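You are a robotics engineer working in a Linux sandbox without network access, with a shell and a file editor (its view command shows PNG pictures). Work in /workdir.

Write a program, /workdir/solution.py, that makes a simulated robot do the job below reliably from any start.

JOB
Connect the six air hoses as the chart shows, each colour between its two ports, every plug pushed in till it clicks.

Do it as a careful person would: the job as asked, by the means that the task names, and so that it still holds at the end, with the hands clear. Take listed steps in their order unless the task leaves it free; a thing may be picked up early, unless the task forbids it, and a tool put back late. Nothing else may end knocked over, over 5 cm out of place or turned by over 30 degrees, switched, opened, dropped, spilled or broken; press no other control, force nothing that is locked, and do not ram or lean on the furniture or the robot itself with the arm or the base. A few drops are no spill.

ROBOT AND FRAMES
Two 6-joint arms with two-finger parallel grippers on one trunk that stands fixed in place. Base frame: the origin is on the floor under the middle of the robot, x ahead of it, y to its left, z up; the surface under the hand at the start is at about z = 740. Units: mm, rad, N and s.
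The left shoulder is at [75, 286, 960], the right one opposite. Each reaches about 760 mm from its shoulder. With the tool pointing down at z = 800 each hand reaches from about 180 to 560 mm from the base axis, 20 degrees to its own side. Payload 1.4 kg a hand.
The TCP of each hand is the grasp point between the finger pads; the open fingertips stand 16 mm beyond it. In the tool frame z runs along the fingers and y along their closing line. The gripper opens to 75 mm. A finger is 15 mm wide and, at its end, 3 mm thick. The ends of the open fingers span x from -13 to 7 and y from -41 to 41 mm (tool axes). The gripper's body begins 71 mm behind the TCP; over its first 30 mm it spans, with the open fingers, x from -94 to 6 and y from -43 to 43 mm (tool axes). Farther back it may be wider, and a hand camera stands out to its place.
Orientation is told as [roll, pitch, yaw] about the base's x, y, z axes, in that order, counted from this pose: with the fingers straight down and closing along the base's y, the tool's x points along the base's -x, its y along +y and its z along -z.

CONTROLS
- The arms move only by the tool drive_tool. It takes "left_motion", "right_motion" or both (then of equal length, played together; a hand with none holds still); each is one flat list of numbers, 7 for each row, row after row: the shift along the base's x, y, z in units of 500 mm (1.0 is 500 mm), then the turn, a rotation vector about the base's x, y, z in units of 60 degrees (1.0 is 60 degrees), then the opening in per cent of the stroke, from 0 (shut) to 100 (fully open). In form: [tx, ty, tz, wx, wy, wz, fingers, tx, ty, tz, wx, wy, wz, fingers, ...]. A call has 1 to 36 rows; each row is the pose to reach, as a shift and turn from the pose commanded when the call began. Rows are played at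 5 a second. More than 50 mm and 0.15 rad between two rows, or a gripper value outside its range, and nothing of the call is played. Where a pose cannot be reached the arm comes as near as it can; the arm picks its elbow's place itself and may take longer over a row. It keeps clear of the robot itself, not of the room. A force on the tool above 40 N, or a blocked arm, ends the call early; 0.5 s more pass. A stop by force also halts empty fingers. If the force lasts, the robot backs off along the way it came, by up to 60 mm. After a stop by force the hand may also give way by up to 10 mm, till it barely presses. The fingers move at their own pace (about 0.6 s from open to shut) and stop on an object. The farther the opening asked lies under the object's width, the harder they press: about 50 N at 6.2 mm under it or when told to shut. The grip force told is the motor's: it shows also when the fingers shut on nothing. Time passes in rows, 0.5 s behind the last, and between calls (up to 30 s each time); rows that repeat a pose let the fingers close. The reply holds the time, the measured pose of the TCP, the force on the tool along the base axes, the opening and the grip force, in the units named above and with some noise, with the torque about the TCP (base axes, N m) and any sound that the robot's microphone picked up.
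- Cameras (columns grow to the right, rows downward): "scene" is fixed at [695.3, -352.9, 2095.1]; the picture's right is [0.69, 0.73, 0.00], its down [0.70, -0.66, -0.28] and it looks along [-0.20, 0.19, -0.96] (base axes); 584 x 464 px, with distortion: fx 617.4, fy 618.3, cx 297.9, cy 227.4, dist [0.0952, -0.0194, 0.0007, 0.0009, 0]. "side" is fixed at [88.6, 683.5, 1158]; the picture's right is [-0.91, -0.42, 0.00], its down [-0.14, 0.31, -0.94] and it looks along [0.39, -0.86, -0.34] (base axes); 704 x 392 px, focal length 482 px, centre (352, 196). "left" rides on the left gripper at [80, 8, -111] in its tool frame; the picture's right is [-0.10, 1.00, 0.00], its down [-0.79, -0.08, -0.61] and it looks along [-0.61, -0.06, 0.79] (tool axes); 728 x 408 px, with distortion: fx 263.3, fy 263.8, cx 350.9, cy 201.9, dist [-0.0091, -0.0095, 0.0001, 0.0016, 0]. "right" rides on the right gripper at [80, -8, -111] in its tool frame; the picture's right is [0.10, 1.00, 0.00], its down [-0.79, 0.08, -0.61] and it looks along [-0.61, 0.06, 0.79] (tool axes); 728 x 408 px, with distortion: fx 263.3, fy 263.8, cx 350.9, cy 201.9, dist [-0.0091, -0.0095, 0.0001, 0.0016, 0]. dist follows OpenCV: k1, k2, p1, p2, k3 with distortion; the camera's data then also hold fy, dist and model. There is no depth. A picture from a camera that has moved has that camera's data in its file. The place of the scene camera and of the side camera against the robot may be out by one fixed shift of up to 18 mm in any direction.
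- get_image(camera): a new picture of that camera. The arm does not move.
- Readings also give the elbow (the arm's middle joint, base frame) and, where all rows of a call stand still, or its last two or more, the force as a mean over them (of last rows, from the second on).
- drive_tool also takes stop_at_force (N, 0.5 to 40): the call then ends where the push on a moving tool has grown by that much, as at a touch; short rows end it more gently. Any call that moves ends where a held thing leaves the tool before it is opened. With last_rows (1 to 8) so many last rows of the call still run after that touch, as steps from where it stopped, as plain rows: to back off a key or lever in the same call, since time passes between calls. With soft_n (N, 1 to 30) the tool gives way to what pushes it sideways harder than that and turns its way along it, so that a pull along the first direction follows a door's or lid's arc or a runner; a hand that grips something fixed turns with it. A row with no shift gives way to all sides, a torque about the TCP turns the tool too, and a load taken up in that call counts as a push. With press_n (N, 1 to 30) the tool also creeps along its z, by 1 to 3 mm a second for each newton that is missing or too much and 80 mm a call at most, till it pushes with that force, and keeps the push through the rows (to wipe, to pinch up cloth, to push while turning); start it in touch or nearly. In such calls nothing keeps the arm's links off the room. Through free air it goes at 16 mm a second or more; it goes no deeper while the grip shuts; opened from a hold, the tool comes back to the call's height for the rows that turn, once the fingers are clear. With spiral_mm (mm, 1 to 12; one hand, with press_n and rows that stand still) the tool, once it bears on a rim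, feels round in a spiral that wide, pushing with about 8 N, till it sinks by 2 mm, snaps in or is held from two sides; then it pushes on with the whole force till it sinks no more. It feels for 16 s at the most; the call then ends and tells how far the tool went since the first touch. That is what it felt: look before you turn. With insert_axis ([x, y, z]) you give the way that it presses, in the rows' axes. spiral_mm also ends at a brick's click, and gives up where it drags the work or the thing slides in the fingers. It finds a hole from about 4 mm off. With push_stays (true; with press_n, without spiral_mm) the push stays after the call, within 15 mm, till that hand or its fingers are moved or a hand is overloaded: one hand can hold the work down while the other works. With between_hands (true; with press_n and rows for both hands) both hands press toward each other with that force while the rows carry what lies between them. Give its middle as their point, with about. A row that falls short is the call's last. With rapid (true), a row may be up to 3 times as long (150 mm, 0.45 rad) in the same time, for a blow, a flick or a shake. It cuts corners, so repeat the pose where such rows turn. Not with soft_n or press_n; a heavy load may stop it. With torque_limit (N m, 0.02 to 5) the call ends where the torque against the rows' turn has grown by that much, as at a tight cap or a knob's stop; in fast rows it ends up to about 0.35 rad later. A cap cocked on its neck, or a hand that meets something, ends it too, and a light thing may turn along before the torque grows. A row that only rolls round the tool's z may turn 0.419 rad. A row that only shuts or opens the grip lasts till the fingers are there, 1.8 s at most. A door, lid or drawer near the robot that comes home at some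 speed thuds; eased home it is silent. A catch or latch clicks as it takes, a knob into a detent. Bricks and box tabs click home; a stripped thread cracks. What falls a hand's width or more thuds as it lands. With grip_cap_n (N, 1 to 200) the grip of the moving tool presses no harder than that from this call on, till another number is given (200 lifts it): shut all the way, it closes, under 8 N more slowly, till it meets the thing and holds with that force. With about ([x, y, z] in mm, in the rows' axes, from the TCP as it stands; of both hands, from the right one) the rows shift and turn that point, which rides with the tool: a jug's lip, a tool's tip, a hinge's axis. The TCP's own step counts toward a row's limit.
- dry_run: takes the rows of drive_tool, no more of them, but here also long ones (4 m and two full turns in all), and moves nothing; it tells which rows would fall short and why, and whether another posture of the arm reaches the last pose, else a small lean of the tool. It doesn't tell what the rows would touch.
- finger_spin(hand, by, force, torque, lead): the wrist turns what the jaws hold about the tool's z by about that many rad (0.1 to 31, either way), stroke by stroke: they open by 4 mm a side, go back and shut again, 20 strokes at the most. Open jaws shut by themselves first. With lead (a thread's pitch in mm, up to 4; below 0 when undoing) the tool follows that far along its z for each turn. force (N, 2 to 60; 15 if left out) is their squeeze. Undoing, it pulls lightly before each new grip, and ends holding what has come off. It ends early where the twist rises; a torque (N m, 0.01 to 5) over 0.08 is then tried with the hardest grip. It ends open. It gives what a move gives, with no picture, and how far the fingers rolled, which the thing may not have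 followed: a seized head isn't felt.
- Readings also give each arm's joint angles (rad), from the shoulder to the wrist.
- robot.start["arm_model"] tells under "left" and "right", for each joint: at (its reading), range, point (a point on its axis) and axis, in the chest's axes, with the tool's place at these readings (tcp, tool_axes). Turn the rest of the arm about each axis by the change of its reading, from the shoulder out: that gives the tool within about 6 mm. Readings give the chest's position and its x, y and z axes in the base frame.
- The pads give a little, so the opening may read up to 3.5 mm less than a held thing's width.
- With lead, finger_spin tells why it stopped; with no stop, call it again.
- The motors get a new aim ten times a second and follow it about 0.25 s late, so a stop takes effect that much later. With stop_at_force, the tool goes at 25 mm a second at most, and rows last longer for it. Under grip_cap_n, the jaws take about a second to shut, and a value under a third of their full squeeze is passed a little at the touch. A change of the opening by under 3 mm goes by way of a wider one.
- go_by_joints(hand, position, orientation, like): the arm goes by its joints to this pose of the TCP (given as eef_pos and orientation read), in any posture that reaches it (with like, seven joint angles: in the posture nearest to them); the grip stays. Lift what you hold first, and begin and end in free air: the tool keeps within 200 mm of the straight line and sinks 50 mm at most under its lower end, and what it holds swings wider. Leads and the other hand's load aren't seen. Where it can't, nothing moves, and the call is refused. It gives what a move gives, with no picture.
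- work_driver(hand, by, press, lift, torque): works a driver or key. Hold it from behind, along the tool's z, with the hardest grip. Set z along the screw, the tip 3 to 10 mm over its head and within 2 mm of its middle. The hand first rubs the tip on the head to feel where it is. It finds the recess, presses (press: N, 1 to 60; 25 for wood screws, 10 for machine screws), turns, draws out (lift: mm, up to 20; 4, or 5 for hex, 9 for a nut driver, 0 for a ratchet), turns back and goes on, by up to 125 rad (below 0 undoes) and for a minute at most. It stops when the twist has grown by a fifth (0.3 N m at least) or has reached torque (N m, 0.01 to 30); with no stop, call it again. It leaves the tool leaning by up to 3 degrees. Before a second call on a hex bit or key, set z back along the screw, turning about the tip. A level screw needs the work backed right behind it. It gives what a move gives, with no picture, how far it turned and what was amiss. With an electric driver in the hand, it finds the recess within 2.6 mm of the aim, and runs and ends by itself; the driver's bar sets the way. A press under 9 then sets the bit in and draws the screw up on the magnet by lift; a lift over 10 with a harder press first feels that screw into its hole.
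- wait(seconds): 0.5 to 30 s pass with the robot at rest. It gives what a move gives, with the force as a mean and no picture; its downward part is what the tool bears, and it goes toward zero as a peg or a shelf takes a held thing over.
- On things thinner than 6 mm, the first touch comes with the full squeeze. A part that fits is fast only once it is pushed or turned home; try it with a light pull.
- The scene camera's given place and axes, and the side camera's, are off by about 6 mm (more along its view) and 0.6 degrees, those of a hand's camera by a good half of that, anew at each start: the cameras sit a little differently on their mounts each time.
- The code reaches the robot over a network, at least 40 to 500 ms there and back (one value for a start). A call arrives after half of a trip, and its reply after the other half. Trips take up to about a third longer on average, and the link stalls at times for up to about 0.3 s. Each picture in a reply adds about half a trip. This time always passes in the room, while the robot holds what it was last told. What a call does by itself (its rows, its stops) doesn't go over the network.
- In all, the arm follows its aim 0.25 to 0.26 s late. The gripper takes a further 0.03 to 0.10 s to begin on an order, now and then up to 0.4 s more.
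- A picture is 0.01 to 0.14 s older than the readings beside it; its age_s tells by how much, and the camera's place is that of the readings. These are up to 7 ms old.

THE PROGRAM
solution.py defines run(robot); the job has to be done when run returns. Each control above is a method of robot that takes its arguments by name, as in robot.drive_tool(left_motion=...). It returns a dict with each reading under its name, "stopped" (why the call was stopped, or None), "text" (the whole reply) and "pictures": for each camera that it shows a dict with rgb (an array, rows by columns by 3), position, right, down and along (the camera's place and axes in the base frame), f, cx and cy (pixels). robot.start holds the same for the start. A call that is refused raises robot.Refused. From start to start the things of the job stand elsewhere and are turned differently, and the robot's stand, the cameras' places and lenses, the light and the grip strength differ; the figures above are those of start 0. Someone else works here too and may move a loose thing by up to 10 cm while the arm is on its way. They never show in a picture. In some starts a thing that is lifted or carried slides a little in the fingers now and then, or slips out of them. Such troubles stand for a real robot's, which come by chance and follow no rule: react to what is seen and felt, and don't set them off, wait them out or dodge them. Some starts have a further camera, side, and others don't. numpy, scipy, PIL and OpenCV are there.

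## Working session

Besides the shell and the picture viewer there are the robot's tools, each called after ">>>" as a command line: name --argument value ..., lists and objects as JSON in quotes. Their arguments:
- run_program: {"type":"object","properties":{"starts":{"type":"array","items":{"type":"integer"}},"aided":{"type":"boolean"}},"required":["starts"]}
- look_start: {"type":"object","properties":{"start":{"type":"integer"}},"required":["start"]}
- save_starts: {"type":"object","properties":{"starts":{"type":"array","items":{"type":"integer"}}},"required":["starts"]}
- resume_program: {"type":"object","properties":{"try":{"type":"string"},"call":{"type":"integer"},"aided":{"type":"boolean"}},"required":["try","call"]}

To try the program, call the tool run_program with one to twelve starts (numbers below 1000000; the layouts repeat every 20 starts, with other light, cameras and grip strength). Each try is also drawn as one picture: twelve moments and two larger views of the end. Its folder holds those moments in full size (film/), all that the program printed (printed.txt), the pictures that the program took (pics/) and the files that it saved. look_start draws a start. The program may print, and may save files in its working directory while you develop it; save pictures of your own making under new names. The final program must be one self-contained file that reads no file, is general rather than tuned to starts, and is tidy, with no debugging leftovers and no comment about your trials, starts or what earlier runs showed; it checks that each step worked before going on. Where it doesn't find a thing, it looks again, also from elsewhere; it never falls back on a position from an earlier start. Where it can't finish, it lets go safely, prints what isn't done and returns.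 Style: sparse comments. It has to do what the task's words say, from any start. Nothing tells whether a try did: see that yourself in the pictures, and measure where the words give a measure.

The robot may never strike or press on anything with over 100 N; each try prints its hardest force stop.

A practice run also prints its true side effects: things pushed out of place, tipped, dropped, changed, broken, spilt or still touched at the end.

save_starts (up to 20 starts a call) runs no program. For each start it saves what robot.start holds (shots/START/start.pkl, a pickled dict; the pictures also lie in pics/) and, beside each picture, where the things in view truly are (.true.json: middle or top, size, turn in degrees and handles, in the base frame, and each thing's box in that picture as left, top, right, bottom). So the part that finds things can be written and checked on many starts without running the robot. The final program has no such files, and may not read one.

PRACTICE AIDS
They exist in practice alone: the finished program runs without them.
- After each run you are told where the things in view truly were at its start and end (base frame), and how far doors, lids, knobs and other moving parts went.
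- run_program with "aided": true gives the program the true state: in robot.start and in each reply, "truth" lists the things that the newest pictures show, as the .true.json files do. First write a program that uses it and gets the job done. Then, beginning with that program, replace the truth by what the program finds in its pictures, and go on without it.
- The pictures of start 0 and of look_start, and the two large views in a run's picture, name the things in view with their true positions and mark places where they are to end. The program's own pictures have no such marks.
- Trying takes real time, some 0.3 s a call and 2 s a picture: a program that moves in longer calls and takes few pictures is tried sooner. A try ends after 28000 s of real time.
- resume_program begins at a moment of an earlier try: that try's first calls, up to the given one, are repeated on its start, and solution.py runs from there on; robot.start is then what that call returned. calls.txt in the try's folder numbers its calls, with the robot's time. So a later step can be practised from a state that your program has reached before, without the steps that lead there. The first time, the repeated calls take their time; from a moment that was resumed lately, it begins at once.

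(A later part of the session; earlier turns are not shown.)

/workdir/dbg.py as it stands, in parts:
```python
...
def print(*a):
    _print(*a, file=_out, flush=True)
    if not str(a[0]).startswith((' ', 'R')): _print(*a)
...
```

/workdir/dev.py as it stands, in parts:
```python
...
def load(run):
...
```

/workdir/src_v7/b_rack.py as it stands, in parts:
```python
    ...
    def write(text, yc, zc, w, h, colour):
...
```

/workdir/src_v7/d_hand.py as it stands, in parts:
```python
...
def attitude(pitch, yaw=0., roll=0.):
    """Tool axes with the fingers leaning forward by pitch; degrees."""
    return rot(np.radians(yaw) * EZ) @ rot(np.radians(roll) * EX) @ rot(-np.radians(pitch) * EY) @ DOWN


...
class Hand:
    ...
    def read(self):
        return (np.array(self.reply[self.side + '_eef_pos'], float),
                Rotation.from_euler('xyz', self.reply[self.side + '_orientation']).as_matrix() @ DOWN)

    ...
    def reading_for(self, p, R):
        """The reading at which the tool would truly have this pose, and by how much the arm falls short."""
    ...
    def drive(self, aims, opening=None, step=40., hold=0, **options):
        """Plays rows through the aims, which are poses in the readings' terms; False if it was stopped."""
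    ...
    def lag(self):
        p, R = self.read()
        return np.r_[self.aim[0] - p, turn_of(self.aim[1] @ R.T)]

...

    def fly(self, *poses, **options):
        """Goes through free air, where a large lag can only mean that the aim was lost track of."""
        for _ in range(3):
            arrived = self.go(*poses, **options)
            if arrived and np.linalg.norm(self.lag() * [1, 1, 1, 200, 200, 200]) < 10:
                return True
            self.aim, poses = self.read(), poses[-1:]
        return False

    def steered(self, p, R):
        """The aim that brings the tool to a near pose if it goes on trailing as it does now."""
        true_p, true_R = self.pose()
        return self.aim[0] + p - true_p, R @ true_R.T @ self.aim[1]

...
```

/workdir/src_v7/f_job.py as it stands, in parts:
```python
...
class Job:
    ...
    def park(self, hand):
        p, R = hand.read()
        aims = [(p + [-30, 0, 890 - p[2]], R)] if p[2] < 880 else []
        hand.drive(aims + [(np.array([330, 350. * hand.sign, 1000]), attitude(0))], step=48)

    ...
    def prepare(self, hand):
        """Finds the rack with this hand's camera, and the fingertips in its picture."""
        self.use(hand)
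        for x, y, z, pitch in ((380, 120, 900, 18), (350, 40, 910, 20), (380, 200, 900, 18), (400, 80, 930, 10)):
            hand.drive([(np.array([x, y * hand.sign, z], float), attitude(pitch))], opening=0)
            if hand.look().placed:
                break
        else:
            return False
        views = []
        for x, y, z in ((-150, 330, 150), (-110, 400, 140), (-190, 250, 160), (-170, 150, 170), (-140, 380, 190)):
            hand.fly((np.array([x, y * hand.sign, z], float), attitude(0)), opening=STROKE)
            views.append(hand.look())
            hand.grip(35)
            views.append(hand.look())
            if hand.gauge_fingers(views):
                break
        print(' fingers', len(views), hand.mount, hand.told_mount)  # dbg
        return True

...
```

```bash
cd /workdir; python - <<'E'
import pickle, numpy as np, json
for s in range(1000,1080):
    d=pickle.load(open(f'shots/{s}/start.pkl','rb'))
    odd = any(abs(d[h+'_eef_pos'][2]-999)>3 or max(map(abs,d[h+'_orientation']))>.03 for h in('left','right')) or abs(d['left_eef_pos'][1]-d['right_eef_pos'][1])<200
    if odd: print(s, d['left_eef_pos'], d['left_orientation'], d['right_eef_pos'],  d['right_orientation'], d['chest position'])
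E
for d in runs/0*_start*; do [ -f $d/pics/000_left.json ] && python -c "
import json,sys
a=[json.load(open('$d/pics/000_%s.json'%h)) for h in ('left','right')]
z=[x['position'] for x in a]
if any(abs(p[2]-1110)>12 for p in z): print('$d',z)
"; done
```

```text
1001 [264.4, 71.5, 1025.5] [-0.002, -0.007, -0.004] [288.5, -168.3, 999.3] [0.007, -0.002, 0.005] [0.1, 0.1, 960.0]
1002 [310.3, 123.0, 999.5] [-0.009, 0.0, -0.004] [257.4, -94.4, 1020.1] [0.002, -0.005, 0.005] [-0.1, 0.3, 960.1]
1005 [230.6, 487.6, 1033.1] [0.009, 0.0, 0.005] [267.8, -52.8, 999.7] [0.01, 0.0, 0.004] [0.1, 0.0, 959.8]
1006 [229.3, 279.7, 806.7] [0.325, 0.098, -0.503] [264.7, -65.7, 999.5] [0.007, 0.002, 0.006] [0.0, 0.1, 960.0]
1007 [255.5, 96.3, 1031.0] [-0.009, -0.002, -0.005] [310.4, -122.9, 999.6] [0.007, -0.002, 0.005] [-0.0, -0.0, 960.0]
1008 [304.8, 250.2, 1021.4] [-0.007, 0.0, -0.003] [264.0, -69.0, 999.3] [0.009, 0.002, 0.005] [0.1, -0.1, 959.9]
1012 [265.2, 59.1, 999.5] [0.0, 0.007, -0.005] [305.0, -135.5, 999.7] [-0.005, 0.003, 0.009] [-0.0, 0.0, 960.0]
1021 [277.8, 437.1, 996.9] [0.009, 0.0, 0.005] [277.5, -185.7, 1032.9] [0.007, 0.0, 0.005] [-0.1, 0.1, 960.0]
1023 [289.9, 413.7, 998.3] [0.007, 0.004, 0.005] [299.6, -257.8, 1031.8] [0.005, -0.002, 0.004] [0.1, 0.1, 960.1]
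1026 [229.5, 279.5, 806.3] [0.34, 0.105, -0.492] [265.4, -69.4, 999.4] [0.0, -0.005, 0.003] [0.1, -0.1, 960.0]
1030 [326.4, 221.3, 1029.5] [-0.007, -0.002, -0.005] [268.3, -48.3, 999.6] [0.007, 0.002, 0.007] [-0.0, -0.0, 960.1]
1042 [288.9, 166.6, 1022.0] [-0.007, 0.002, -0.005] [312.6, -119.1, 999.8] [0.011, -0.004, 0.003] [-0.0, -0.1, 960.1]
1046 [231.7, 286.3, 807.1] [0.403, 0.134, -0.506] [259.3, -85.1, 1026.7] [0.007, 0.002, 0.005] [0.1, -0.0, 960.0]
1049 [259.9, 88.3, 1023.1] [0.0, -0.007, -0.004] [291.0, -164.2, 999.5] [0.005, -0.002, 0.005] [-0.0, 0.1, 959.8]
1052 [265.6, 67.6, 998.9] [0.004, -0.003, -0.005] [307.6, -131.7, 999.4] [-0.002, -0.002, 0.007] [0.1, -0.1, 959.9]
1059 [295.4, 155.3, 999.2] [-0.005, 0.0, -0.005] [249.9, -109.7, 1028.8] [0.009, 0.0, 0.003] [-0.1, 0.2, 960.1]
1060 [270.9, 27.2, 999.7] [-0.007, 0.004, -0.005] [320.2, -230.7, 1022.1] [0.007, -0.002, 0.005] [-0.2, 0.1, 960.0]
1062 [301.4, 142.9, 1024.5] [-0.007, 0.002, -0.005] [262.0, -80.9, 999.3] [0.002, -0.005, 0.005] [-0.0, 0.1, 960.0]
1066 [301.3, 143.6, 999.8] [0.007, 0.004, -0.005] [268.8, -45.7, 999.6] [0.007, 0.002, 0.005] [-0.1, -0.0, 960.0]
1071 [307.3, 129.7, 999.6] [-0.007, 0.0, -0.004] [255.5, -99.9, 1023.0] [-0.002, -0.005, 0.003] [0.0, -0.0, 959.7]
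1072 [255.8, 91.8, 1028.3] [0.0, 0.009, -0.005] [278.8, -183.0, 1027.6] [0.005, 0.002, 0.007] [0.0, 0.0, 959.9]
1075 [249.6, 108.5, 1023.9] [0.002, 0.007, -0.005] [299.4, -147.0, 999.3] [0.007, -0.002, 0.004] [0.0, 0.1, 960.1]
1079 [303.2, 139.2, 999.2] [-0.005, 0.0, -0.005] [256.8, -92.0, 1022.6] [0.01, 0.0, 0.002] [0.1, -0.1, 960.1]
runs/007_start8 [[224.6, 257.6, 1144.0], [191.1, -43.6, 1109.8]]
runs/009_start33 [[212.7, 167.7, 1131.9], [180.9, -86.4, 1108.9]]
runs/009_start35 [[162.4, 134.8, 1145.8], [176.4, -101.1, 1109.3]]
runs/009_start37 [[228.0, 132.4, 1110.9], [176.9, -98.7, 1129.5]]
runs/011_start26 [[153.9, 283.5, 921.1], [183.5, -83.4, 1109.1]]
runs/011_start27 [[188.3, 454.1, 1109.8], [205.2, -181.6, 1134.6]]
runs/011_start37 [[228.0, 132.4, 1110.9], [176.9, -98.7, 1129.5]]
runs/012_start40 [[207.4, 426.1, 1107.0], [237.4, -240.7, 1140.7]]
runs/012_start41 [[177.4, 94.9, 1136.1], [209.5, -174.3, 1138.1]]
runs/012_start45 [[210.4, 175.0, 1142.1], [186.9, -81.2, 1128.8]]
runs/012_start50 [[202.4, 189.0, 1131.3], [184.6, -79.4, 1108.5]]
runs/012_start55 [[231.4, 132.4, 1111.0], [180.7, -91.0, 1132.2]]
runs/014_start73 [[218.9, 153.5, 1133.5], [181.3, -88.0, 1108.5]]
runs/014_start79 [[229.3, 139.0, 1110.2], [172.7, -112.7, 1131.6]]
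runs/015_start100 [[182.3, 84.6, 1109.9], [198.0, -191.1, 1133.2]]
runs/015_start80 [[206.6, 425.9, 1107.1], [232.8, -247.2, 1141.3]]
runs/015_start98 [[236.8, 241.4, 1110.7], [201.6, -437.3, 1130.7]]
runs/019_start86 [[162.9, 304.7, 917.1], [184.4, -78.9, 1109.2]]
```

```bash
cd /workdir; cat runs/01[459]_start*/debug.txt | grep "out of reach" | grep -o '\[["'"'"'].*' | sed 's/[0-9.]\+/N/g' | cut -c1-220 | sort | uniq -c | sort -rn | head -20; grep -h -B1 -A1 "out of reach" runs/019_start87/debug.txt | cut -c1-420 | head -30
```

```text
    150 ['right hand out of reach, approached as far as the arm can: row N (row N: joint N at its end (N is at the shoulder); short by N mm and N rad)']
    101 ['left hand out of reach, approached as far as the arm can: row N (row N: joint N at its end (N is at the shoulder); short by N mm and N rad)']
      7 ["left hand out of reach, approached as far as the arm can: row N (row N: the arm would meet the robot's body; short by N mm and N rad)"]
      4 ["right hand out of reach, approached as far as the arm can: row N (row N: the arm can't take that pose from this posture; short by N mm and N rad)"]
  look 51 call 148 right marks 20 tcp [-228.26    7.66  173.57] [-0.23 -0.08  0.35] slack [-0.4   0.17 -0.26] [-0.05  0.16  0.09] cpu 0.1
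  drive call 149 t=220.6 right at [-227.86  135.72  177.74] [ 0.27 -0.02  0.11] lag [ 0.65 19.48 -2.41] [-0.29 -0.04 -0.34] F [-4.5 -5.  -1.1] w 0.0 37.7 {'opening': 0, 'step': 48}  ['right hand out of reach, approached as far as the arm can: row 4 (row 4: joint 4 at its end (1 is at the shoulder); short by 19.0 mm and 0.0 rad)']
  drive call 150 t=221.5 right at [-229.18  137.89  174.6 ] [ 0.2   0.09 -0.07] lag [ 1.93 17.27  0.68] [-0.23 -0.15 -0.17] F [-1.6 -1.5 -1.5] w 0.0 38.1 {'opening': 0, 'step': 48}  ['right hand out of reach, approached as far as the arm can: row 1 (row 1: joint 4 at its end (1 is at the shoulder); short by 17.0 mm and 0.017 rad)']
  drive call 151 t=222.4 right at [-228.67  141.38  176.36] [ 0.6  -0.19 -0.06] lag [ 1.43 13.77 -1.12] [-0.63  0.13 -0.18] F [-1.8 -3.3 -1. ] w 0.0 37.6 {'opening': 0, 'step': 48}  ['right hand out of reach, approached as far as the arm can: row 1 (row 1: joint 4 at its end (1 is at the shoulder); short by 15.0 mm and 0.0 rad)']
  look 52 call 152 right marks 27 tcp [-226.83  141.34  176.77] [ 0.53 -0.44 -0.35] slack [0.76 0.06 0.09] [-0.06 -0.01 -0.11] cpu 0.1
  drive call 153 t=223.8 right at [-217.88  138.64  173.37] [ 0.64 -0.77 -0.66] lag [ 89.13  -8.15 -13.26] [-0.84  0.75  0.35] F [-4.  -4.7 -1. ] w 0.0 37.8 {'opening': 0, 'step': 48}  ['right hand out of reach, approached as far as the arm can: row 1 (row 1: joint 4 at its end (1 is at the shoulder); short by 23.0 mm and 0.017 rad)']
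  drive call 154 t=224.7 right at [-212.59  136.8   171.55] [ 0.76 -0.83 -0.77] lag [ 83.69  -6.43 -11.45] [-0.94  0.8   0.5 ] F [-2.6 -3.5 -0.5] w 0.0 38.3 {'opening': 0, 'step': 48}  ['right hand out of reach, approached as far as the arm can: row 1 (row 1: joint 4 at its end (1 is at the shoulder); short by 41.0 mm and 0.017 rad)']
  drive call 155 t=225.7 right at [-208.92  135.54  167.93] [ 0.65 -0.83 -0.77] lag [79.87 -5.32 -7.84] [-0.81  0.79  0.54] F [3.3 4.7 0.1] w 0.0 37.5 {'opening': 0, 'step': 48}  ['right hand out of reach, approached as far as the arm can: row 1 (row 1: joint 4 at its end (1 is at the shoulder); short by 37.0 mm and 0.017 rad)']
  look 53 call 156 right marks 28 tcp [-210.64  136.3   167.27] [ 0.55 -0.67 -0.64] slack [-0.04  0.97  0.04] [-0.11  0.18  0.05] cpu 0.1
--
  look 61 call 183 right marks 21 tcp [-228.04  131.33  177.24] [ 0.49 -0.02  0.53] slack [-0.3   0.53  0.59] [0.01 0.1  0.08] cpu 0.1
  drive call 184 t=263.6 right at [-197.42  120.88  170.11] [ 0.7  -0.04 -0.18] lag [ 68.62 -14.71 -10.11] [-0.88  0.03 -0.13] F [-0.1  0.4  1. ] w 0.0 39.4 {'opening': 0, 'step': 48}  ['right hand out of reach, approached as far as the arm can: row 2 (row 2: joint 4 at its end (1 is at the shoulder); short by 34.0 mm and 0.0 rad)']
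  drive call 185 t=264.6 right at [-187.26  117.    166.25] [ 0.72 -0.45 -0.06] lag [ 58.29 -10.97  -6.28] [-0.87  0.43 -0.21] F [2.5 2.6 1. ] w 0.0 39.5 {'opening': 0, 'step': 48}  ['right hand out of reach, approached as far as the arm can: row 1 (row 1: joint 4 at its end (1 is at the shoulder); short by 25.0 mm and 0.017 rad)']
  drive call 186 t=265.6 right at [-183.28  115.48  165.84] [ 0.78 -0.56 -0.29] lag [53.98 -9.63 -5.88] [-0.9   0.54  0.1 ] F [-2.6 -1.8 -1.1] w 0.0 39.6 {'opening': 0, 'step': 48}  ['right hand out of reach, approached as far as the arm can: row 1 (row 1: joint 4 at its end (1 is at the shoulder); short by 25.0 mm and 0.017 rad)']
  look 62 call 187 right marks 24 tcp [-183.54  115.69  166.31] [ 0.74 -0.55 -0.25] slack [-0.4   0.64  0.86] [-0.05  0.16  0.11] cpu 0.1
--
R A l cost -0.0 connect  in t=335 
  drive call 235 t=336.9 left at [-114.72    9.58  157.55] [-1.65 -7.28  0.32] lag [-13.91  -6.57   3.54] [1.26 7.61 0.  ] F [-1.3  1.3 -0.7] w 0.0 38.6 {'opening': 0, 'step': 48}  ['left hand out of reach, approached as far as the arm can: row 4 (row 4: joint 4 at its end (1 is at the shoulder); short by 13.0 mm and 0.105 rad)']
  drive call 236 t=337.9 left at [-111.95    6.74  157.86] [-2.31 -7.83  0.39] lag [-17.83  -2.24   0.93] [ 2.15  7.93 -0.28] F [-0.9  1.6 -0.6] w 0.0 39.1 {'opening': 0, 'step': 48}  ['left hand out of reach, approached as far as the arm can: row 1 (row 1: joint 4 at its end (1 is at the shoulder); short by 7.0 mm and 0.052 rad)']
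  drive call 237 t=338.8 left at [-116.66    9.11  157.66] [-1.95 -6.61  0.34] lag [-13.16  -4.48   1.32] [ 1.82  6.69 -0.26] F [-1.7  2.6 -0.2] w 0.0 39.5 {'opening': 0, 'step': 48}  ['left hand out of reach, approached as far as the arm can: row 1 (row 1: joint 4 at its end (1 is at the shoulder); short by 7.0 mm and 0.052 rad)']
  look 77 call 238 left marks 28 tcp [-115.19    9.84  157.62] [-2.26 -6.59  0.65] slack [ 0.62  0.78 -0.4 ] [-0.08 -0.08  0.09] cpu 0.2
```

```bash
cd /workdir; python - <<'E'
import re
p='src/d_hand.py'; s=open(p).read()
old=s[s.index("    def fly(self"):s.index("    def steered(")]
new='''    def travel(self, *aims, **options):
        """Goes through free air, where a large lag can only mean that the aim was lost track of."""
        for _ in range(3):
            if self.drive(aims, **options) and np.linalg.norm(self.lag() * [1, 1, 1, 200, 200, 200]) < 10:
                return True
            self.aim, aims = self.read(), aims[-1:]
        return False

    def fly(self, *poses, **options):
        return self.travel(*[self.reading_for(p, R)[0] for p, R in poses], **options)

'''
s=s.replace(old,new); open(p,'w').write(s)
p='src/f_job.py'; s=open(p).read()
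s=s.replace('''        aims = [(p + [-30, 0, 890 - p[2]], R)] if p[2] < 880 else []
        hand.drive(aims + [(np.array([330, 350. * hand.sign, 1000]), attitude(0))], step=48)''','''        rise = [(p + [np.clip(330 - p[0], -30, 30), 0, 890 - p[2]], R)] if p[2] < 880 else []
        hand.travel(*rise, (np.array([330, 350. * hand.sign, 1000]), attitude(0)), step=48)''')
s=s.replace("hand.drive([(np.array([x, y * hand.sign, z], float), attitude(pitch))], opening=0)","hand.travel((np.array([x, y * hand.sign, z], float), attitude(pitch)), opening=0)")
open(p,'w').write(s)
E
cat src/a_geom.py src/b_rack.py src/c_sight.py
```

```text
"""Connects six air hoses. Places are in the rack frame: the origin is on the table under the
middle of the valve block's face, with x into the face, y to the left and z up (mm)."""
from itertools import permutations

import cv2
import numpy as np
from scipy import ndimage
from scipy.optimize import least_squares
from scipy.spatial.transform import Rotation

PORTS = {'AIR': 300, 'OUT': 235, 'IN': 155, 'P': 90, 'A': 54, 'B': 18, 'C': -18, 'D': -54, 'V': -90,
         'SHUT': -155, 'OPEN': -235, 'FEED': -300}
CHART = [('red', 'P', 'AIR'), ('blue', 'A', 'OUT'), ('black', 'B', 'IN'),
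         ('blue', 'C', 'OPEN'), ('black', 'D', 'SHUT'), ('yellow', 'V', 'FEED')]
PARTNER = {port: other for _, *ports in CHART for port, other in permutations(ports)}
PORT_Z, HOLE_Z = 43.5, 45.
RADIUS, BODY, NOSE, TAIL = 7., 15., 27., 21.
DOWN = np.diag([-1., 1., -1.])
EX, EY, EZ = np.eye(3)


def rot(vector):
    return Rotation.from_rotvec(vector).as_matrix()


def turn_of(matrix):
    return Rotation.from_matrix(matrix).as_rotvec()


def unit(vector):
    return vector / np.linalg.norm(vector, axis=-1, keepdims=True)


def skew(v):
    return np.array([[0, -v[2], v[1]], [v[2], 0, -v[0]], [-v[1], v[0], 0]])


def peak(score):
    """Value, column and row of a map's maximum, to a fraction of a cell; None at the rim."""
    _, value, _, (u, v) = cv2.minMaxLoc(score)
    if not (0 < u < score.shape[1] - 1 and 0 < v < score.shape[0] - 1):
        return None
    return value, u + vertex(*score[v, u - 1:u + 2]), v + vertex(*score[v - 1:v + 2, u])


def vertex(a, b, c):
    return float((a - c) / (2 * min(a - 2 * b + c, -1e-9)))


class View:
    """A picture with its camera's place p and axes R (columns: right, down, along)."""

    def __init__(self, picture):
        self.rgb = picture['rgb'].astype(np.float32)
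        self.p = np.array(picture['position'], float)
        u, _, vt = np.linalg.svd(np.array([picture[k] for k in ('right', 'down', 'along')], float).T)
        self.R = u @ vt
        self.K = np.array([[picture['f'], 0, picture['cx']], [0, picture.get('fy', picture['f']), picture['cy']],
                           [0, 0, 1.]])
        self.dist = np.array(picture.get('dist', np.zeros(5)), float)

    def pixels(self, q):
        depth = np.maximum(q[..., 2], 1e-3)
        x, y = q[..., 0] / depth, q[..., 1] / depth
        k1, k2, p1, p2, k3 = self.dist
        r2 = np.minimum(x * x + y * y, 3.2)
        gain = 1 + r2 * (k1 + r2 * (k2 + r2 * k3))
        far = np.where(r2 < 3.2, 1., 0.)
        u = x * gain + far * (2 * p1 * x * y + p2 * (r2 + 2 * x * x))
        v = y * gain + far * (p1 * (r2 + 2 * y * y) + 2 * p2 * x * y)
        return np.stack([self.K[0, 0] * u + self.K[0, 2], self.K[1, 1] * v + self.K[1, 2]], -1)

    def project(self, points):
        return self.pixels((np.asarray(points, float) - self.p) @ self.R)

    def rays(self, uv):
        flat = cv2.undistortPoints(np.asarray(uv, float).reshape(-1, 1, 2), self.K, self.dist).reshape(-1, 2)
        return np.c_[flat, np.ones(len(flat))] @ self.R.T

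    def inside(self, uv, margin=0):
        h, w = self.rgb.shape[:2]
        return (uv[..., 0] > margin) & (uv[..., 0] < w - 1 - margin) & (uv[..., 1] > margin) & (uv[..., 1] < h - 1 - margin)

    def sample(self, uv, image=None):
        image = self.rgb if image is None else image
        flat = np.clip(uv, -50, 2000).astype(np.float32).reshape(-1, 2)
        grid = np.pad(flat, ((0, -len(flat) % 256), (0, 0))).reshape(-1, 256, 2)
        out = cv2.remap(image, grid, None, cv2.INTER_LINEAR)
        return out.reshape((-1,) + image.shape[2:])[:len(flat)].reshape(uv.shape[:-1] + image.shape[2:])

    def grid(self, corner, across, down, width, height):
        u, v = np.meshgrid(np.arange(width), np.arange(height))
        return self.project(np.asarray(corner, float) + u[..., None] * across + v[..., None] * down)

    def face(self, y, z, half_w, half_h, scale, x=0.):
        """The upright plane at x round (y, z), seen square on, with scale cells to the mm."""
        return self.sample(self.grid([x, y + half_w, z + half_h], -EY / scale, -EZ / scale,
                                     int(2 * half_w * scale) + 1, int(2 * half_h * scale) + 1))


GREY, BLUE, GREEN, YELLOW = (105, 103, 92), (35, 75, 120), (40, 85, 45), (165, 142, 20)
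BLOCKS = [('SUPPLY', 300, 50, 47, GREY), ('PUSHER', 195, 112, 53, BLUE), ('VALVES', 0, 220, 53, GREY),
          ('GATE', -195, 112, 34.5, GREEN), ('VACUUM', -300, 50, 47.5, YELLOW)]
LETTERING = {'AIR': (23, 9), 'OUT': (26, 8.6), 'IN': (12.3, 9), 'P': (7.7, 9), 'A': (9.2, 9), 'B': (8.3, 9),
             'C': (9, 9.2), 'D': (8.5, 9), 'V': (9, 9), 'SHUT': (25.5, 7), 'OPEN': (25.7, 7), 'FEED': (25.5, 7.4)}
LABEL_Z, PLATE_Z = PORT_Z + 21, PORT_Z - 27.2
DOT_X, DOT_Z, FOOT_X = 19.3, 97.3, -5.


def paint_rack():
    """The rack's front at 4 cells to the mm, from y = 340 and z = 90."""
    y, z = np.meshgrid(340 - np.arange(2721) / 4, 90 - np.arange(361) / 4)
    front = np.zeros(y.shape + (3,), np.float32) + 90

    def box(yc, zc, w, h):
        return (abs(y - yc) <= w / 2) & (abs(z - zc) <= h / 2)

    def write(text, yc, zc, w, h, colour):
        ink = np.zeros((140, 110 * len(text)), np.uint8)
        cv2.putText(ink, text, (10, 115), cv2.FONT_HERSHEY_SIMPLEX, 4, 255, 16)
        left, top, cols, rows = cv2.boundingRect(ink)
        area = box(yc, zc, w, h)
        ink = cv2.resize(ink[top:top + rows, left:left + cols], (area.any(0).sum(), area.any(1).sum()),
                         interpolation=cv2.INTER_AREA).reshape(-1, 1) / 255
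        front[area] = front[area] * (1 - ink) + ink * colour

    for name, yc, width, plate, colour in BLOCKS:
        front[box(yc, 40, width, 68)] = colour
        front[box(yc, PLATE_Z, plate, 11.5)] = 28
        write(name, yc, PLATE_Z, plate - 5, 7.3, 105)
    for name, yc in PORTS.items():
        front[box(yc, LABEL_Z, 30, 13.2)] = (120, 117, 106) if len(name) == 1 else (135, 132, 120)
        write(name, yc, LABEL_Z, *LETTERING[name], 25)
        radius = np.hypot(y - yc, z - PORT_Z)
        front[(radius > 7.7) & (radius < 10.5)] = (140, 112, 50)
        front[radius < 4] = 42
    return cv2.GaussianBlur(front, (0, 0), 2.6)


class Rack:
    """Finds where a hand camera stands from the rings, labels, valve dots and feet of the rack."""

    def __init__(self):
        front = paint_rack()
        spots = [(name, y, PORT_Z, 12, 12) for name, y in PORTS.items()]
        spots += [(None, y, LABEL_Z, *((8, 6) if len(name) == 1 else (15, 8))) for name, y in PORTS.items()]
        spots += [(None, y, PLATE_Z, int(plate / 2) + 2, 8) for _, y, _, plate, _ in BLOCKS]
        self.marks = []
        for port, y, z, w, h in spots:
            patch = cv2.getRectSubPix(front, (8 * w + 1, 8 * h + 1), ((340 - y) * 4., (90 - z) * 4.))
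            self.marks.append((port, y, z, w, h, {1: patch[::4, ::4].copy(), 2: patch[::2, ::2].copy()}))
        self.filled = set()

    def visible(self):
        return [m for m in self.marks if m[0] not in self.filled]

    def bareness(self, views, port):
        """How well the port's ring and hole show where a seated plug would hide them; 0 if out of sight."""
        _, yc, zc, w, h, patch = next(mark for mark in self.marks if mark[0] == port)
        y, z = np.meshgrid(np.arange(w, -w - .1, -.5), np.arange(h, -h - .1, -.5) + zc - HOLE_Z)
        matches = []
        for view in views:
            uv = view.project([[0, yc + 9, zc], [0, yc - 9, zc], [0, yc, zc - 10]])
            if view.placed and abs(view.p[1] - yc) < 260 and view.inside(uv, 4).all() and view.sample(uv, view.free).min() > .9:
                lean = (view.p[1:] - [yc, HOLE_Z]) / view.p[0]
                hidden = np.min([np.hypot(y - x * lean[0], z - x * lean[1]) for x in range(1, 28, 2)], 0) < RADIUS - 1.5
                seen, drawn = (a[hidden] - a[hidden].mean(0) for a in (view.face(yc, zc, w, h, 2), patch[2]))
                matches.append((seen * drawn).sum() / np.sqrt(((seen ** 2 + 9).sum()) * (drawn ** 2).sum()))
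        return max(matches, default=0)

    def vote(self, view, reach):
        """Shifts and rolls the camera to where most marks match; reach is how far off it may be."""
        side, up = int(reach) + 8, int(min(reach, 45)) + 8
        scales = np.arange(.84, 1.2, .04) if reach > 60 else np.arange(.96, 1.05, .04) if reach > 15 else [1.]
        rolls = np.arange(-.09, .1, .03) if reach > 60 else [-.03, 0., .03] if reach > 15 else [0.]
        pad_w, pad_h = (110, 55) if reach > 60 else (25, 15) if reach > 15 else (0, 0)
        maps = []
        for _, y, z, w, h, patch in self.visible():
            if abs(y - view.p[1]) < 300 + reach:
                seen = view.face(y, z, w + side + pad_w, h + up + pad_h, 1)
                score = cv2.matchTemplate(seen + np.random.rand(*seen.shape).astype(np.float32), patch[1],
                                          cv2.TM_CCOEFF_NORMED)
                score = np.clip(score - .45, 0, 1)
                maps.append((y - view.p[1], z - PORT_Z, cv2.GaussianBlur(cv2.dilate(score, np.ones((5, 7))), (0, 0), 1.5)))
        best = (0, 0, 0, 1, 0)
        for scale in scales:
            for roll in rolls:
                total = np.zeros((2 * up + 1, 2 * side + 1), np.float32)
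                for y, z, score in maps:
                    u = int(np.clip(round(pad_w - (scale - 1) * y + roll * z), 0, 2 * pad_w))
                    v = int(np.clip(round(pad_h - (scale - 1) * z - roll * y), 0, 2 * pad_h))
                    total += score[v:v + 2 * up + 1, u:u + 2 * side + 1]
                _, value, _, (u, v) = cv2.minMaxLoc(total)
                best = max(best, (value, side - u, up - v, scale, roll))
        value, dy, dz, scale, roll = best
        if value > .5:
            seen = np.array([0, view.p[1] + dy, PORT_Z + dz])
            back = rot(-roll * EX)
            view.p = np.array([0, view.p[1], PORT_Z]) + back @ (view.p - seen) / scale
            view.R = back @ view.R

    def measure(self, view, reach):
        """Marks found within reach of where they should show: points, pixels and weights."""
        found = []
        for port, y, z, w, h, patch in self.visible():
            corners = view.project([[0, y + w, z], [0, y - w, z]])
            if not view.inside(corners, 2).all() or np.linalg.norm(corners[0] - corners[1]) < .9 * w:
                continue
            hit = peak(cv2.matchTemplate(view.face(y, z, w + reach, h + reach, 2), patch[2], cv2.TM_CCOEFF_NORMED))
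            if hit and hit[0] > .62:
                weight = (5 if port else 2.5) * min(1, .3 + (hit[0] - .62) * 3.5)
                found.append(([0, y, z], view.project([0, y + reach - hit[1] / 2, z + reach - hit[2] / 2]),
                              np.eye(2) * weight))
        if reach > 4:
            return found
        orange = cv2.GaussianBlur(view.rgb[..., 0] - 1.3 * view.rgb[..., 1], (0, 0), 1)
        for name, y in PORTS.items():
            uv = view.project([DOT_X, y, DOT_Z])
            if len(name) == 1 and view.inside(uv, 7):
                u, v = np.round(uv).astype(int)
                hit = peak(orange[v - 5:v + 6, u - 5:u + 6].copy())
                if hit and hit[0] > 12:
                    found.append(([DOT_X, y, DOT_Z], [u - 5 + hit[1], v - 5 + hit[2]], np.eye(2) * 2.5))
        for y in (300, 225, 165, 80, 27, -27, -80, -165, -225, -300):
            ends = view.project([[FOOT_X, y + 12, 0], [FOOT_X, y - 12, 0]])
            if not view.inside(ends, 6).all():
                continue
            strip = np.median(view.face(y, 0, 12, 5, 2, FOOT_X).sum(2), 1)
            slope = ndimage.gaussian_filter1d(strip, 1, order=1)
            k = 3 + np.argmax(slope[3:-3])
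            if strip[-3] > 1.8 * strip[2:6].min() + 10 and slope[k] >= slope[k - 1:k + 2].max():
                along = unit(ends[0] - ends[1])
                found.append(([FOOT_X, y, 0], view.project([FOOT_X, y, 5 - (k + vertex(*slope[k - 1:k + 2])) / 2]),
                              np.array([[along[1], -along[0]], [0, 0]]) * 2.5))
        return found

    def locate(self, view, spread, reach):
        """Corrects the view's pose, given its covariance (shift, turn); gives the picture's information."""
        p0, R0 = view.p.copy(), view.R.copy()
        prior = np.linalg.cholesky(np.linalg.inv(spread)).T
        self.vote(view, reach)
        change = np.r_[view.p - p0, turn_of(view.R @ R0.T)]
        for window in (9, 6, 3, 3) if reach > 15 else (5, 3):
            found = self.measure(view, window)
            if len(found) < 2:
                break
            points, seen, weights = (np.array(a, float) for a in zip(*found))

            def misses(d):
                return np.einsum('nij,nj->ni', weights, view.pixels((points - p0 - d[:3]) @ rot(d[3:]) @ R0) - seen)

            for soft in (6, 2):
                gain = 1 / np.sqrt(1 + (misses(change) ** 2).sum(1, keepdims=True) / (soft * window / 2) ** 2)
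                change = least_squares(lambda d: np.r_[(misses(d) * gain).ravel(), prior @ d], change, method='lm').x
            good = np.linalg.norm(misses(change), axis=1) < 3.5
            view.p, view.R = p0 + change[:3], rot(change[3:]) @ R0
        else:
            if good.sum() >= (15 if reach > 60 else 10 if reach > 15 else 5) and good.mean() > .5:
                fit = least_squares(lambda d: np.r_[misses(d)[good].ravel(), prior @ d], change, method='lm')
                view.p, view.R = p0 + fit.x[:3], rot(fit.x[3:]) @ R0
                view.marks = points[good], seen[good], weights[good]
                return fit.jac[:-6].T @ fit.jac[:-6]
        view.p, view.R, view.marks = p0, R0, None
        return None


COLOURS = ('red', 'blue', 'black', 'yellow')
FINGER_TIP = np.array([6., 1.6, 15.5])
FINGER = [np.array([[7, 0, 16], [7, 3, 16], [-9, 0, 16], [-9, 3, 16], [7, 0, -15], [7, 8.5, -15], [-32, 0, -15]]),
          np.array([[7, 0, -15], [7, 8.5, -15], [-32, 0, -15], [7, 0, -50], [7, 23, -50], [-58, 0, -48]]),
          np.array([[7, 0, -50], [7, 23, -50], [-58, 0, -48], [-94, 0, -56], [7, 25, -80], [7, 0, -80], [-94, 25, -80]])]


def finger_tips(view, mount):
    """Sides (+1, -1) and pixels of the fingertips that show clearly against a light ground."""
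    tips = []
    for side in (1, -1):
        corner = view.p + view.axes @ ([FINGER_TIP[0], side * view.width / 2 + 12, -2] - mount)
        across, down = -view.axes[:, 1] / 5, view.axes[:, 2] / 5
        light = view.sample(view.grid(corner, across, down, 121, 161)).max(2)
        dark, ground = np.percentile(light, 3), np.median(light[-40:])
        parts, _ = ndimage.label(light < (dark + ground) / 2)
        top = np.bincount(parts[10, 25:96], minlength=2)[1:]
        if ground < 1.5 * dark or not top.any():
            continue
        finger = parts == top.argmax() + 1
        row = np.flatnonzero(finger.sum(1) >= 4).max()
        if 25 < row < 150 and 2.2 < finger[row - 9:row - 3].sum() / 30 < 4.2:
            column = np.nonzero(finger[row - 6:row + 1])[1].mean()
            tips.append((side, view.project(corner + column * across + (row + .5) * down)))
    return tips


def paint_colours(view):
    """Adds maps of each hose colour, of brass, and of what the fingers leave free."""
    free = np.ones(view.rgb.shape[:2], np.uint8)
    for side in (1, -1):
        for part in FINGER:
            uv = view.project(view.tcp + ((part + [0, view.width / 2, 0]) * [1, side, 1]) @ view.axes.T)
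            cv2.fillConvexPoly(free, cv2.convexHull(np.round(uv).astype(np.int32)), 0)
    view.free = cv2.erode(free, np.ones((4, 4))).astype(np.float32)
    smooth = cv2.GaussianBlur(view.rgb, (0, 0), .7)
    uv = view.grid([-15, 480, 0], -8 * EY, -6 * EX, 121, 40)
    table = view.sample(uv, smooth)[view.inside(uv) & (view.sample(uv, view.free) > .9)]
    table = table[table.min(1) > .55 * table.max(1)]
    if len(table) < 20:
        table = smooth.reshape(-1, 3)
    table = np.median(table[table.sum(1) >= np.median(table.sum(1))], 0)
    r, g, b = np.moveaxis(smooth / table, 2, 0)
    ground = cv2.morphologyEx(cv2.resize(np.minimum(r, b), None, fx=.25, fy=.25, interpolation=cv2.INTER_AREA),
                              cv2.MORPH_CLOSE, np.ones((15, 15)))
    ground = cv2.resize(cv2.GaussianBlur(np.clip(ground, .55, 1.15), (0, 0), 2), r.shape[::-1])
    maps = {'red': (r - np.maximum(g, b)) / (r + .1), 'blue': (b - r) / (b + .1),
            'yellow': (np.minimum(r, g) - b) / (g + .1)}
    maps = {k: np.clip((m - .12) / .42, 0, 1) for k, m in maps.items()}
    maps['brass'] = np.clip(((np.minimum(r, 1.25 * g) - b) / (r + .1) - .1) / .33, 0, 1)
    tinted = np.maximum.reduce([maps['red'], maps['blue'], maps['brass']])
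    maps['black'] = np.clip((.68 - np.maximum.reduce([r, g, b]) / ground) / .28, 0, 1) * (1 - tinted)
    maps['light'] = g / ground
    for colour in COLOURS:
        maps['not ' + colour] = np.maximum.reduce([maps[other] for other in COLOURS if other != colour])
    view.maps = {k: m.astype(np.float32) for k, m in maps.items()}
    return view


def heading(yaw, tilt=0.):
    return np.stack(np.broadcast_arrays(np.cos(yaw) * np.cos(tilt), np.sin(yaw) * np.cos(tilt), np.sin(tilt)), -1)


def plug_probes():
    """Rows of: along, sideways, shift by the slant of view, part (body, brass, collar), wanted, weight."""
    rows = [(s, w, 0, 0, 1, 1.) for s in (-8, -2, 4, 10) for w in (-5.3, 0, 5.3)]
    rows += [(s, w, 0, 0, 0, 1.) for s in (-10, -3, 4, 11) for w in (-8.7, 8.7)]
    for w in (-4.5, 0, 4.5):
        bulge = np.sqrt(RADIUS ** 2 - w * w)
        rows += [(BODY - 1.8, w, bulge, 0, 1, 1.), (-BODY + 1.8, w, 4.5 if w == 0 else 0, 0, 1, .7)]
    rows += [(BODY + 3, w, 5, 0, 0, 1.5) for w in (-5.5, 5.5)]
    rows += [(BODY + 2, 0, RADIUS, 1, 1, 2.5), (NOSE - 2, 0, 1, 1, 1, 2.5), (NOSE + 3, 0, 2, 1, 0, 1.5)]
    rows += [(-BODY - 2.5, w, 3, 2, 0, 1.5) for w in (-1.3, 1.3)]
    rows += [(s, 0, 0, 0, 1, 1.2) for s in (-TAIL - 3, -TAIL - 8)]
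    rows += [(-TAIL - 2, w, -4, 0, 0, 1.) for w in (-6, 6)]
    return np.array(rows, float).T


PROBES, TILT_BIAS = plug_probes(), .045


def plug_fit(view, colour, poses, excuse):
    """Evidence and weight of evidence for plugs at poses (x, y, z of the body's middle, yaw, tilt).
    Parts behind hoses of other colours are excused by the given share."""
    along, sideways, slant, part, wanted, weight = PROBES
    axis = heading(poses[:, 3], poses[:, 4] - TILT_BIAS)
    ray = unit(poses[:, :3] - view.p)
    side = np.cross(axis, ray)
    sine = np.maximum(np.linalg.norm(side, axis=1, keepdims=True), .3)
    lean = (axis * ray).sum(1, keepdims=True) / sine
    reach = along + slant * np.maximum(lean, 0)
    uv = view.project(poses[:, None, :3] + reach[..., None] * axis[:, None] + sideways[:, None] * (side / sine)[:, None])
    value = view.sample(uv, view.maps[colour])
    value[:, part == 1] = view.sample(uv[:, part == 1], view.maps['brass'])
    weights = weight * view.sample(uv, view.free) * view.inside(uv)
    weights[:, (part == 1) & (wanted == 1)] *= np.clip((2.3 - lean) / .8, 0, 1)
    if excuse:
        weights *= 1 - excuse * wanted * view.sample(uv, view.maps['not ' + colour]) * (1 - value)
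    return (weights * np.where(wanted, 2 * value - 1, 1 - 2 * value)).sum(1), weights.sum(1)


def plug_score(views, colour, poses, excuse=0.):
    fits = np.array([plug_fit(view, colour, poses, excuse) for view in views])
    return fits[:, 0].sum(0) / (fits[:, 1].sum(0) + 6)


class Plug:
    """A plug or, with no score, the piece of its hose that lies so far behind it."""

    def __init__(self, colour, pose, score=1., behind=0.):
        pose = np.array(pose, float)
        if pose[2] < RADIUS + 1 and abs(pose[4]) < .1:
            pose[2], pose[4] = RADIUS, 0
        self.colour, self.pose, self.score, self.behind = colour, pose, score, behind
        self.p, self.axis = pose[:3], heading(pose[3], pose[4])

    def at(self, along):
        return self.p + np.multiply.outer(along, self.axis)


def seated(port):
    return Plug(next(line[0] for line in CHART if port in line), [-BODY - .5, PORTS[port], HOLE_Z, 0, 0])


def fit_plug(views, colour, pose, spread, excuse=.4):
    """The best plug near the given pose; spread tells how far each of its numbers may be off."""
    draw = np.random.default_rng(0)
    mean, shape = np.array(pose, float), np.diag(spread) * .8
    for _ in range(7):
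        poses = mean + draw.normal(size=(260, 5)) @ shape
        poses[:, 2] = np.maximum(poses[:, 2], RADIUS - .7)
        cost = .004 * (((poses - pose) / spread) ** 2).sum(1)
        cost += .004 * np.maximum(RADIUS - 1 - poses[:, 2] + BODY * abs(poses[:, 4]), 0) ** 2
        cost += .03 * np.tanh((poses[:, 2] - RADIUS) / 4) ** 2 + .03 * np.tanh(poses[:, 4] / .15) ** 2
        best = poses[np.argsort(cost - plug_score(views, colour, poses, excuse))[:30]]
        mean = best.mean(0)
        shape = np.linalg.cholesky(1.6 * np.cov(best.T) + 1e-3 * np.diag(spread) ** 2).T
    return Plug(colour, mean, plug_score(views, colour, mean[None], excuse)[0])


def find_plugs(views, colours=COLOURS):
    """Loose plugs on the table before the rack, best first."""
    plugs = []
    disc = cv2.getStructuringElement(cv2.MORPH_ELLIPSE, (5, 5)).astype(np.float32)
    yaws = np.radians(np.arange(-180, 180, 12))
    for colour in colours:
        starts = []
        for view in views:
            uv = view.grid([-14, view.p[1] + 380, RADIUS], -2 * EY, -2 * EX, 381, 116)
            thick = cv2.filter2D(view.sample(uv, view.maps[colour] * view.free), -1, disc / disc.sum())
            bare = cv2.blur(view.sample(uv, (view.maps['light'] > .75).astype(np.float32)), (25, 25))
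            rows, columns = np.nonzero((thick > .8) & (bare > .2) & (abs(view.p[1] + 380 - 2 * np.arange(381)) < 500))
            if not len(rows):
                continue
            poses = np.zeros((len(rows), len(yaws), 5))
            poses[..., 0], poses[..., 1] = (-14 - 2 * rows)[:, None], (view.p[1] + 380 - 2 * columns)[:, None]
            poses[..., 2], poses[..., 3] = RADIUS, yaws
            poses = poses.reshape(-1, 5)
            scores = np.concatenate([plug_score([view], colour, poses[k:k + 2000]) for k in range(0, len(poses), 2000)])
            for _ in range(8):
                k = scores.argmax()
                if scores[k] < .38:
                    break
                starts.append((scores[k], view, poses[k]))
                scores[(np.linalg.norm(poses[:, :2] - poses[k, :2], axis=1) < 12) & (np.cos(poses[:, 3] - poses[k, 3]) > .6)] = -1
        found = []
        for _, view, pose in sorted(starts, key=lambda s: -s[0]):
            raised = np.tile(pose, (20, 1))
            raised[:, :3] += np.outer(np.arange(20) * 2.5, (view.p - pose[:3]) / (view.p[2] - RADIUS))
            pose = raised[np.argmax(plug_score(views, colour, raised) - .004 * np.arange(20))]
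            if not any(np.linalg.norm(p.p - pose[:3]) < 5 and p.axis @ heading(pose[3]) > .9 for p in found):
                found.append(fit_plug(views, colour, pose, [3, 3, 3, .15, .1 + (pose[2] - RADIUS) / 150]))
        plugs += found
    kept = []
    for plug in sorted(plugs, key=lambda p: -p.score):
        if plug.score > .35 and not any(p.colour == plug.colour and np.linalg.norm(p.p - plug.p) < 11.5 for p in kept):
            kept.append(plug)
    return kept
```

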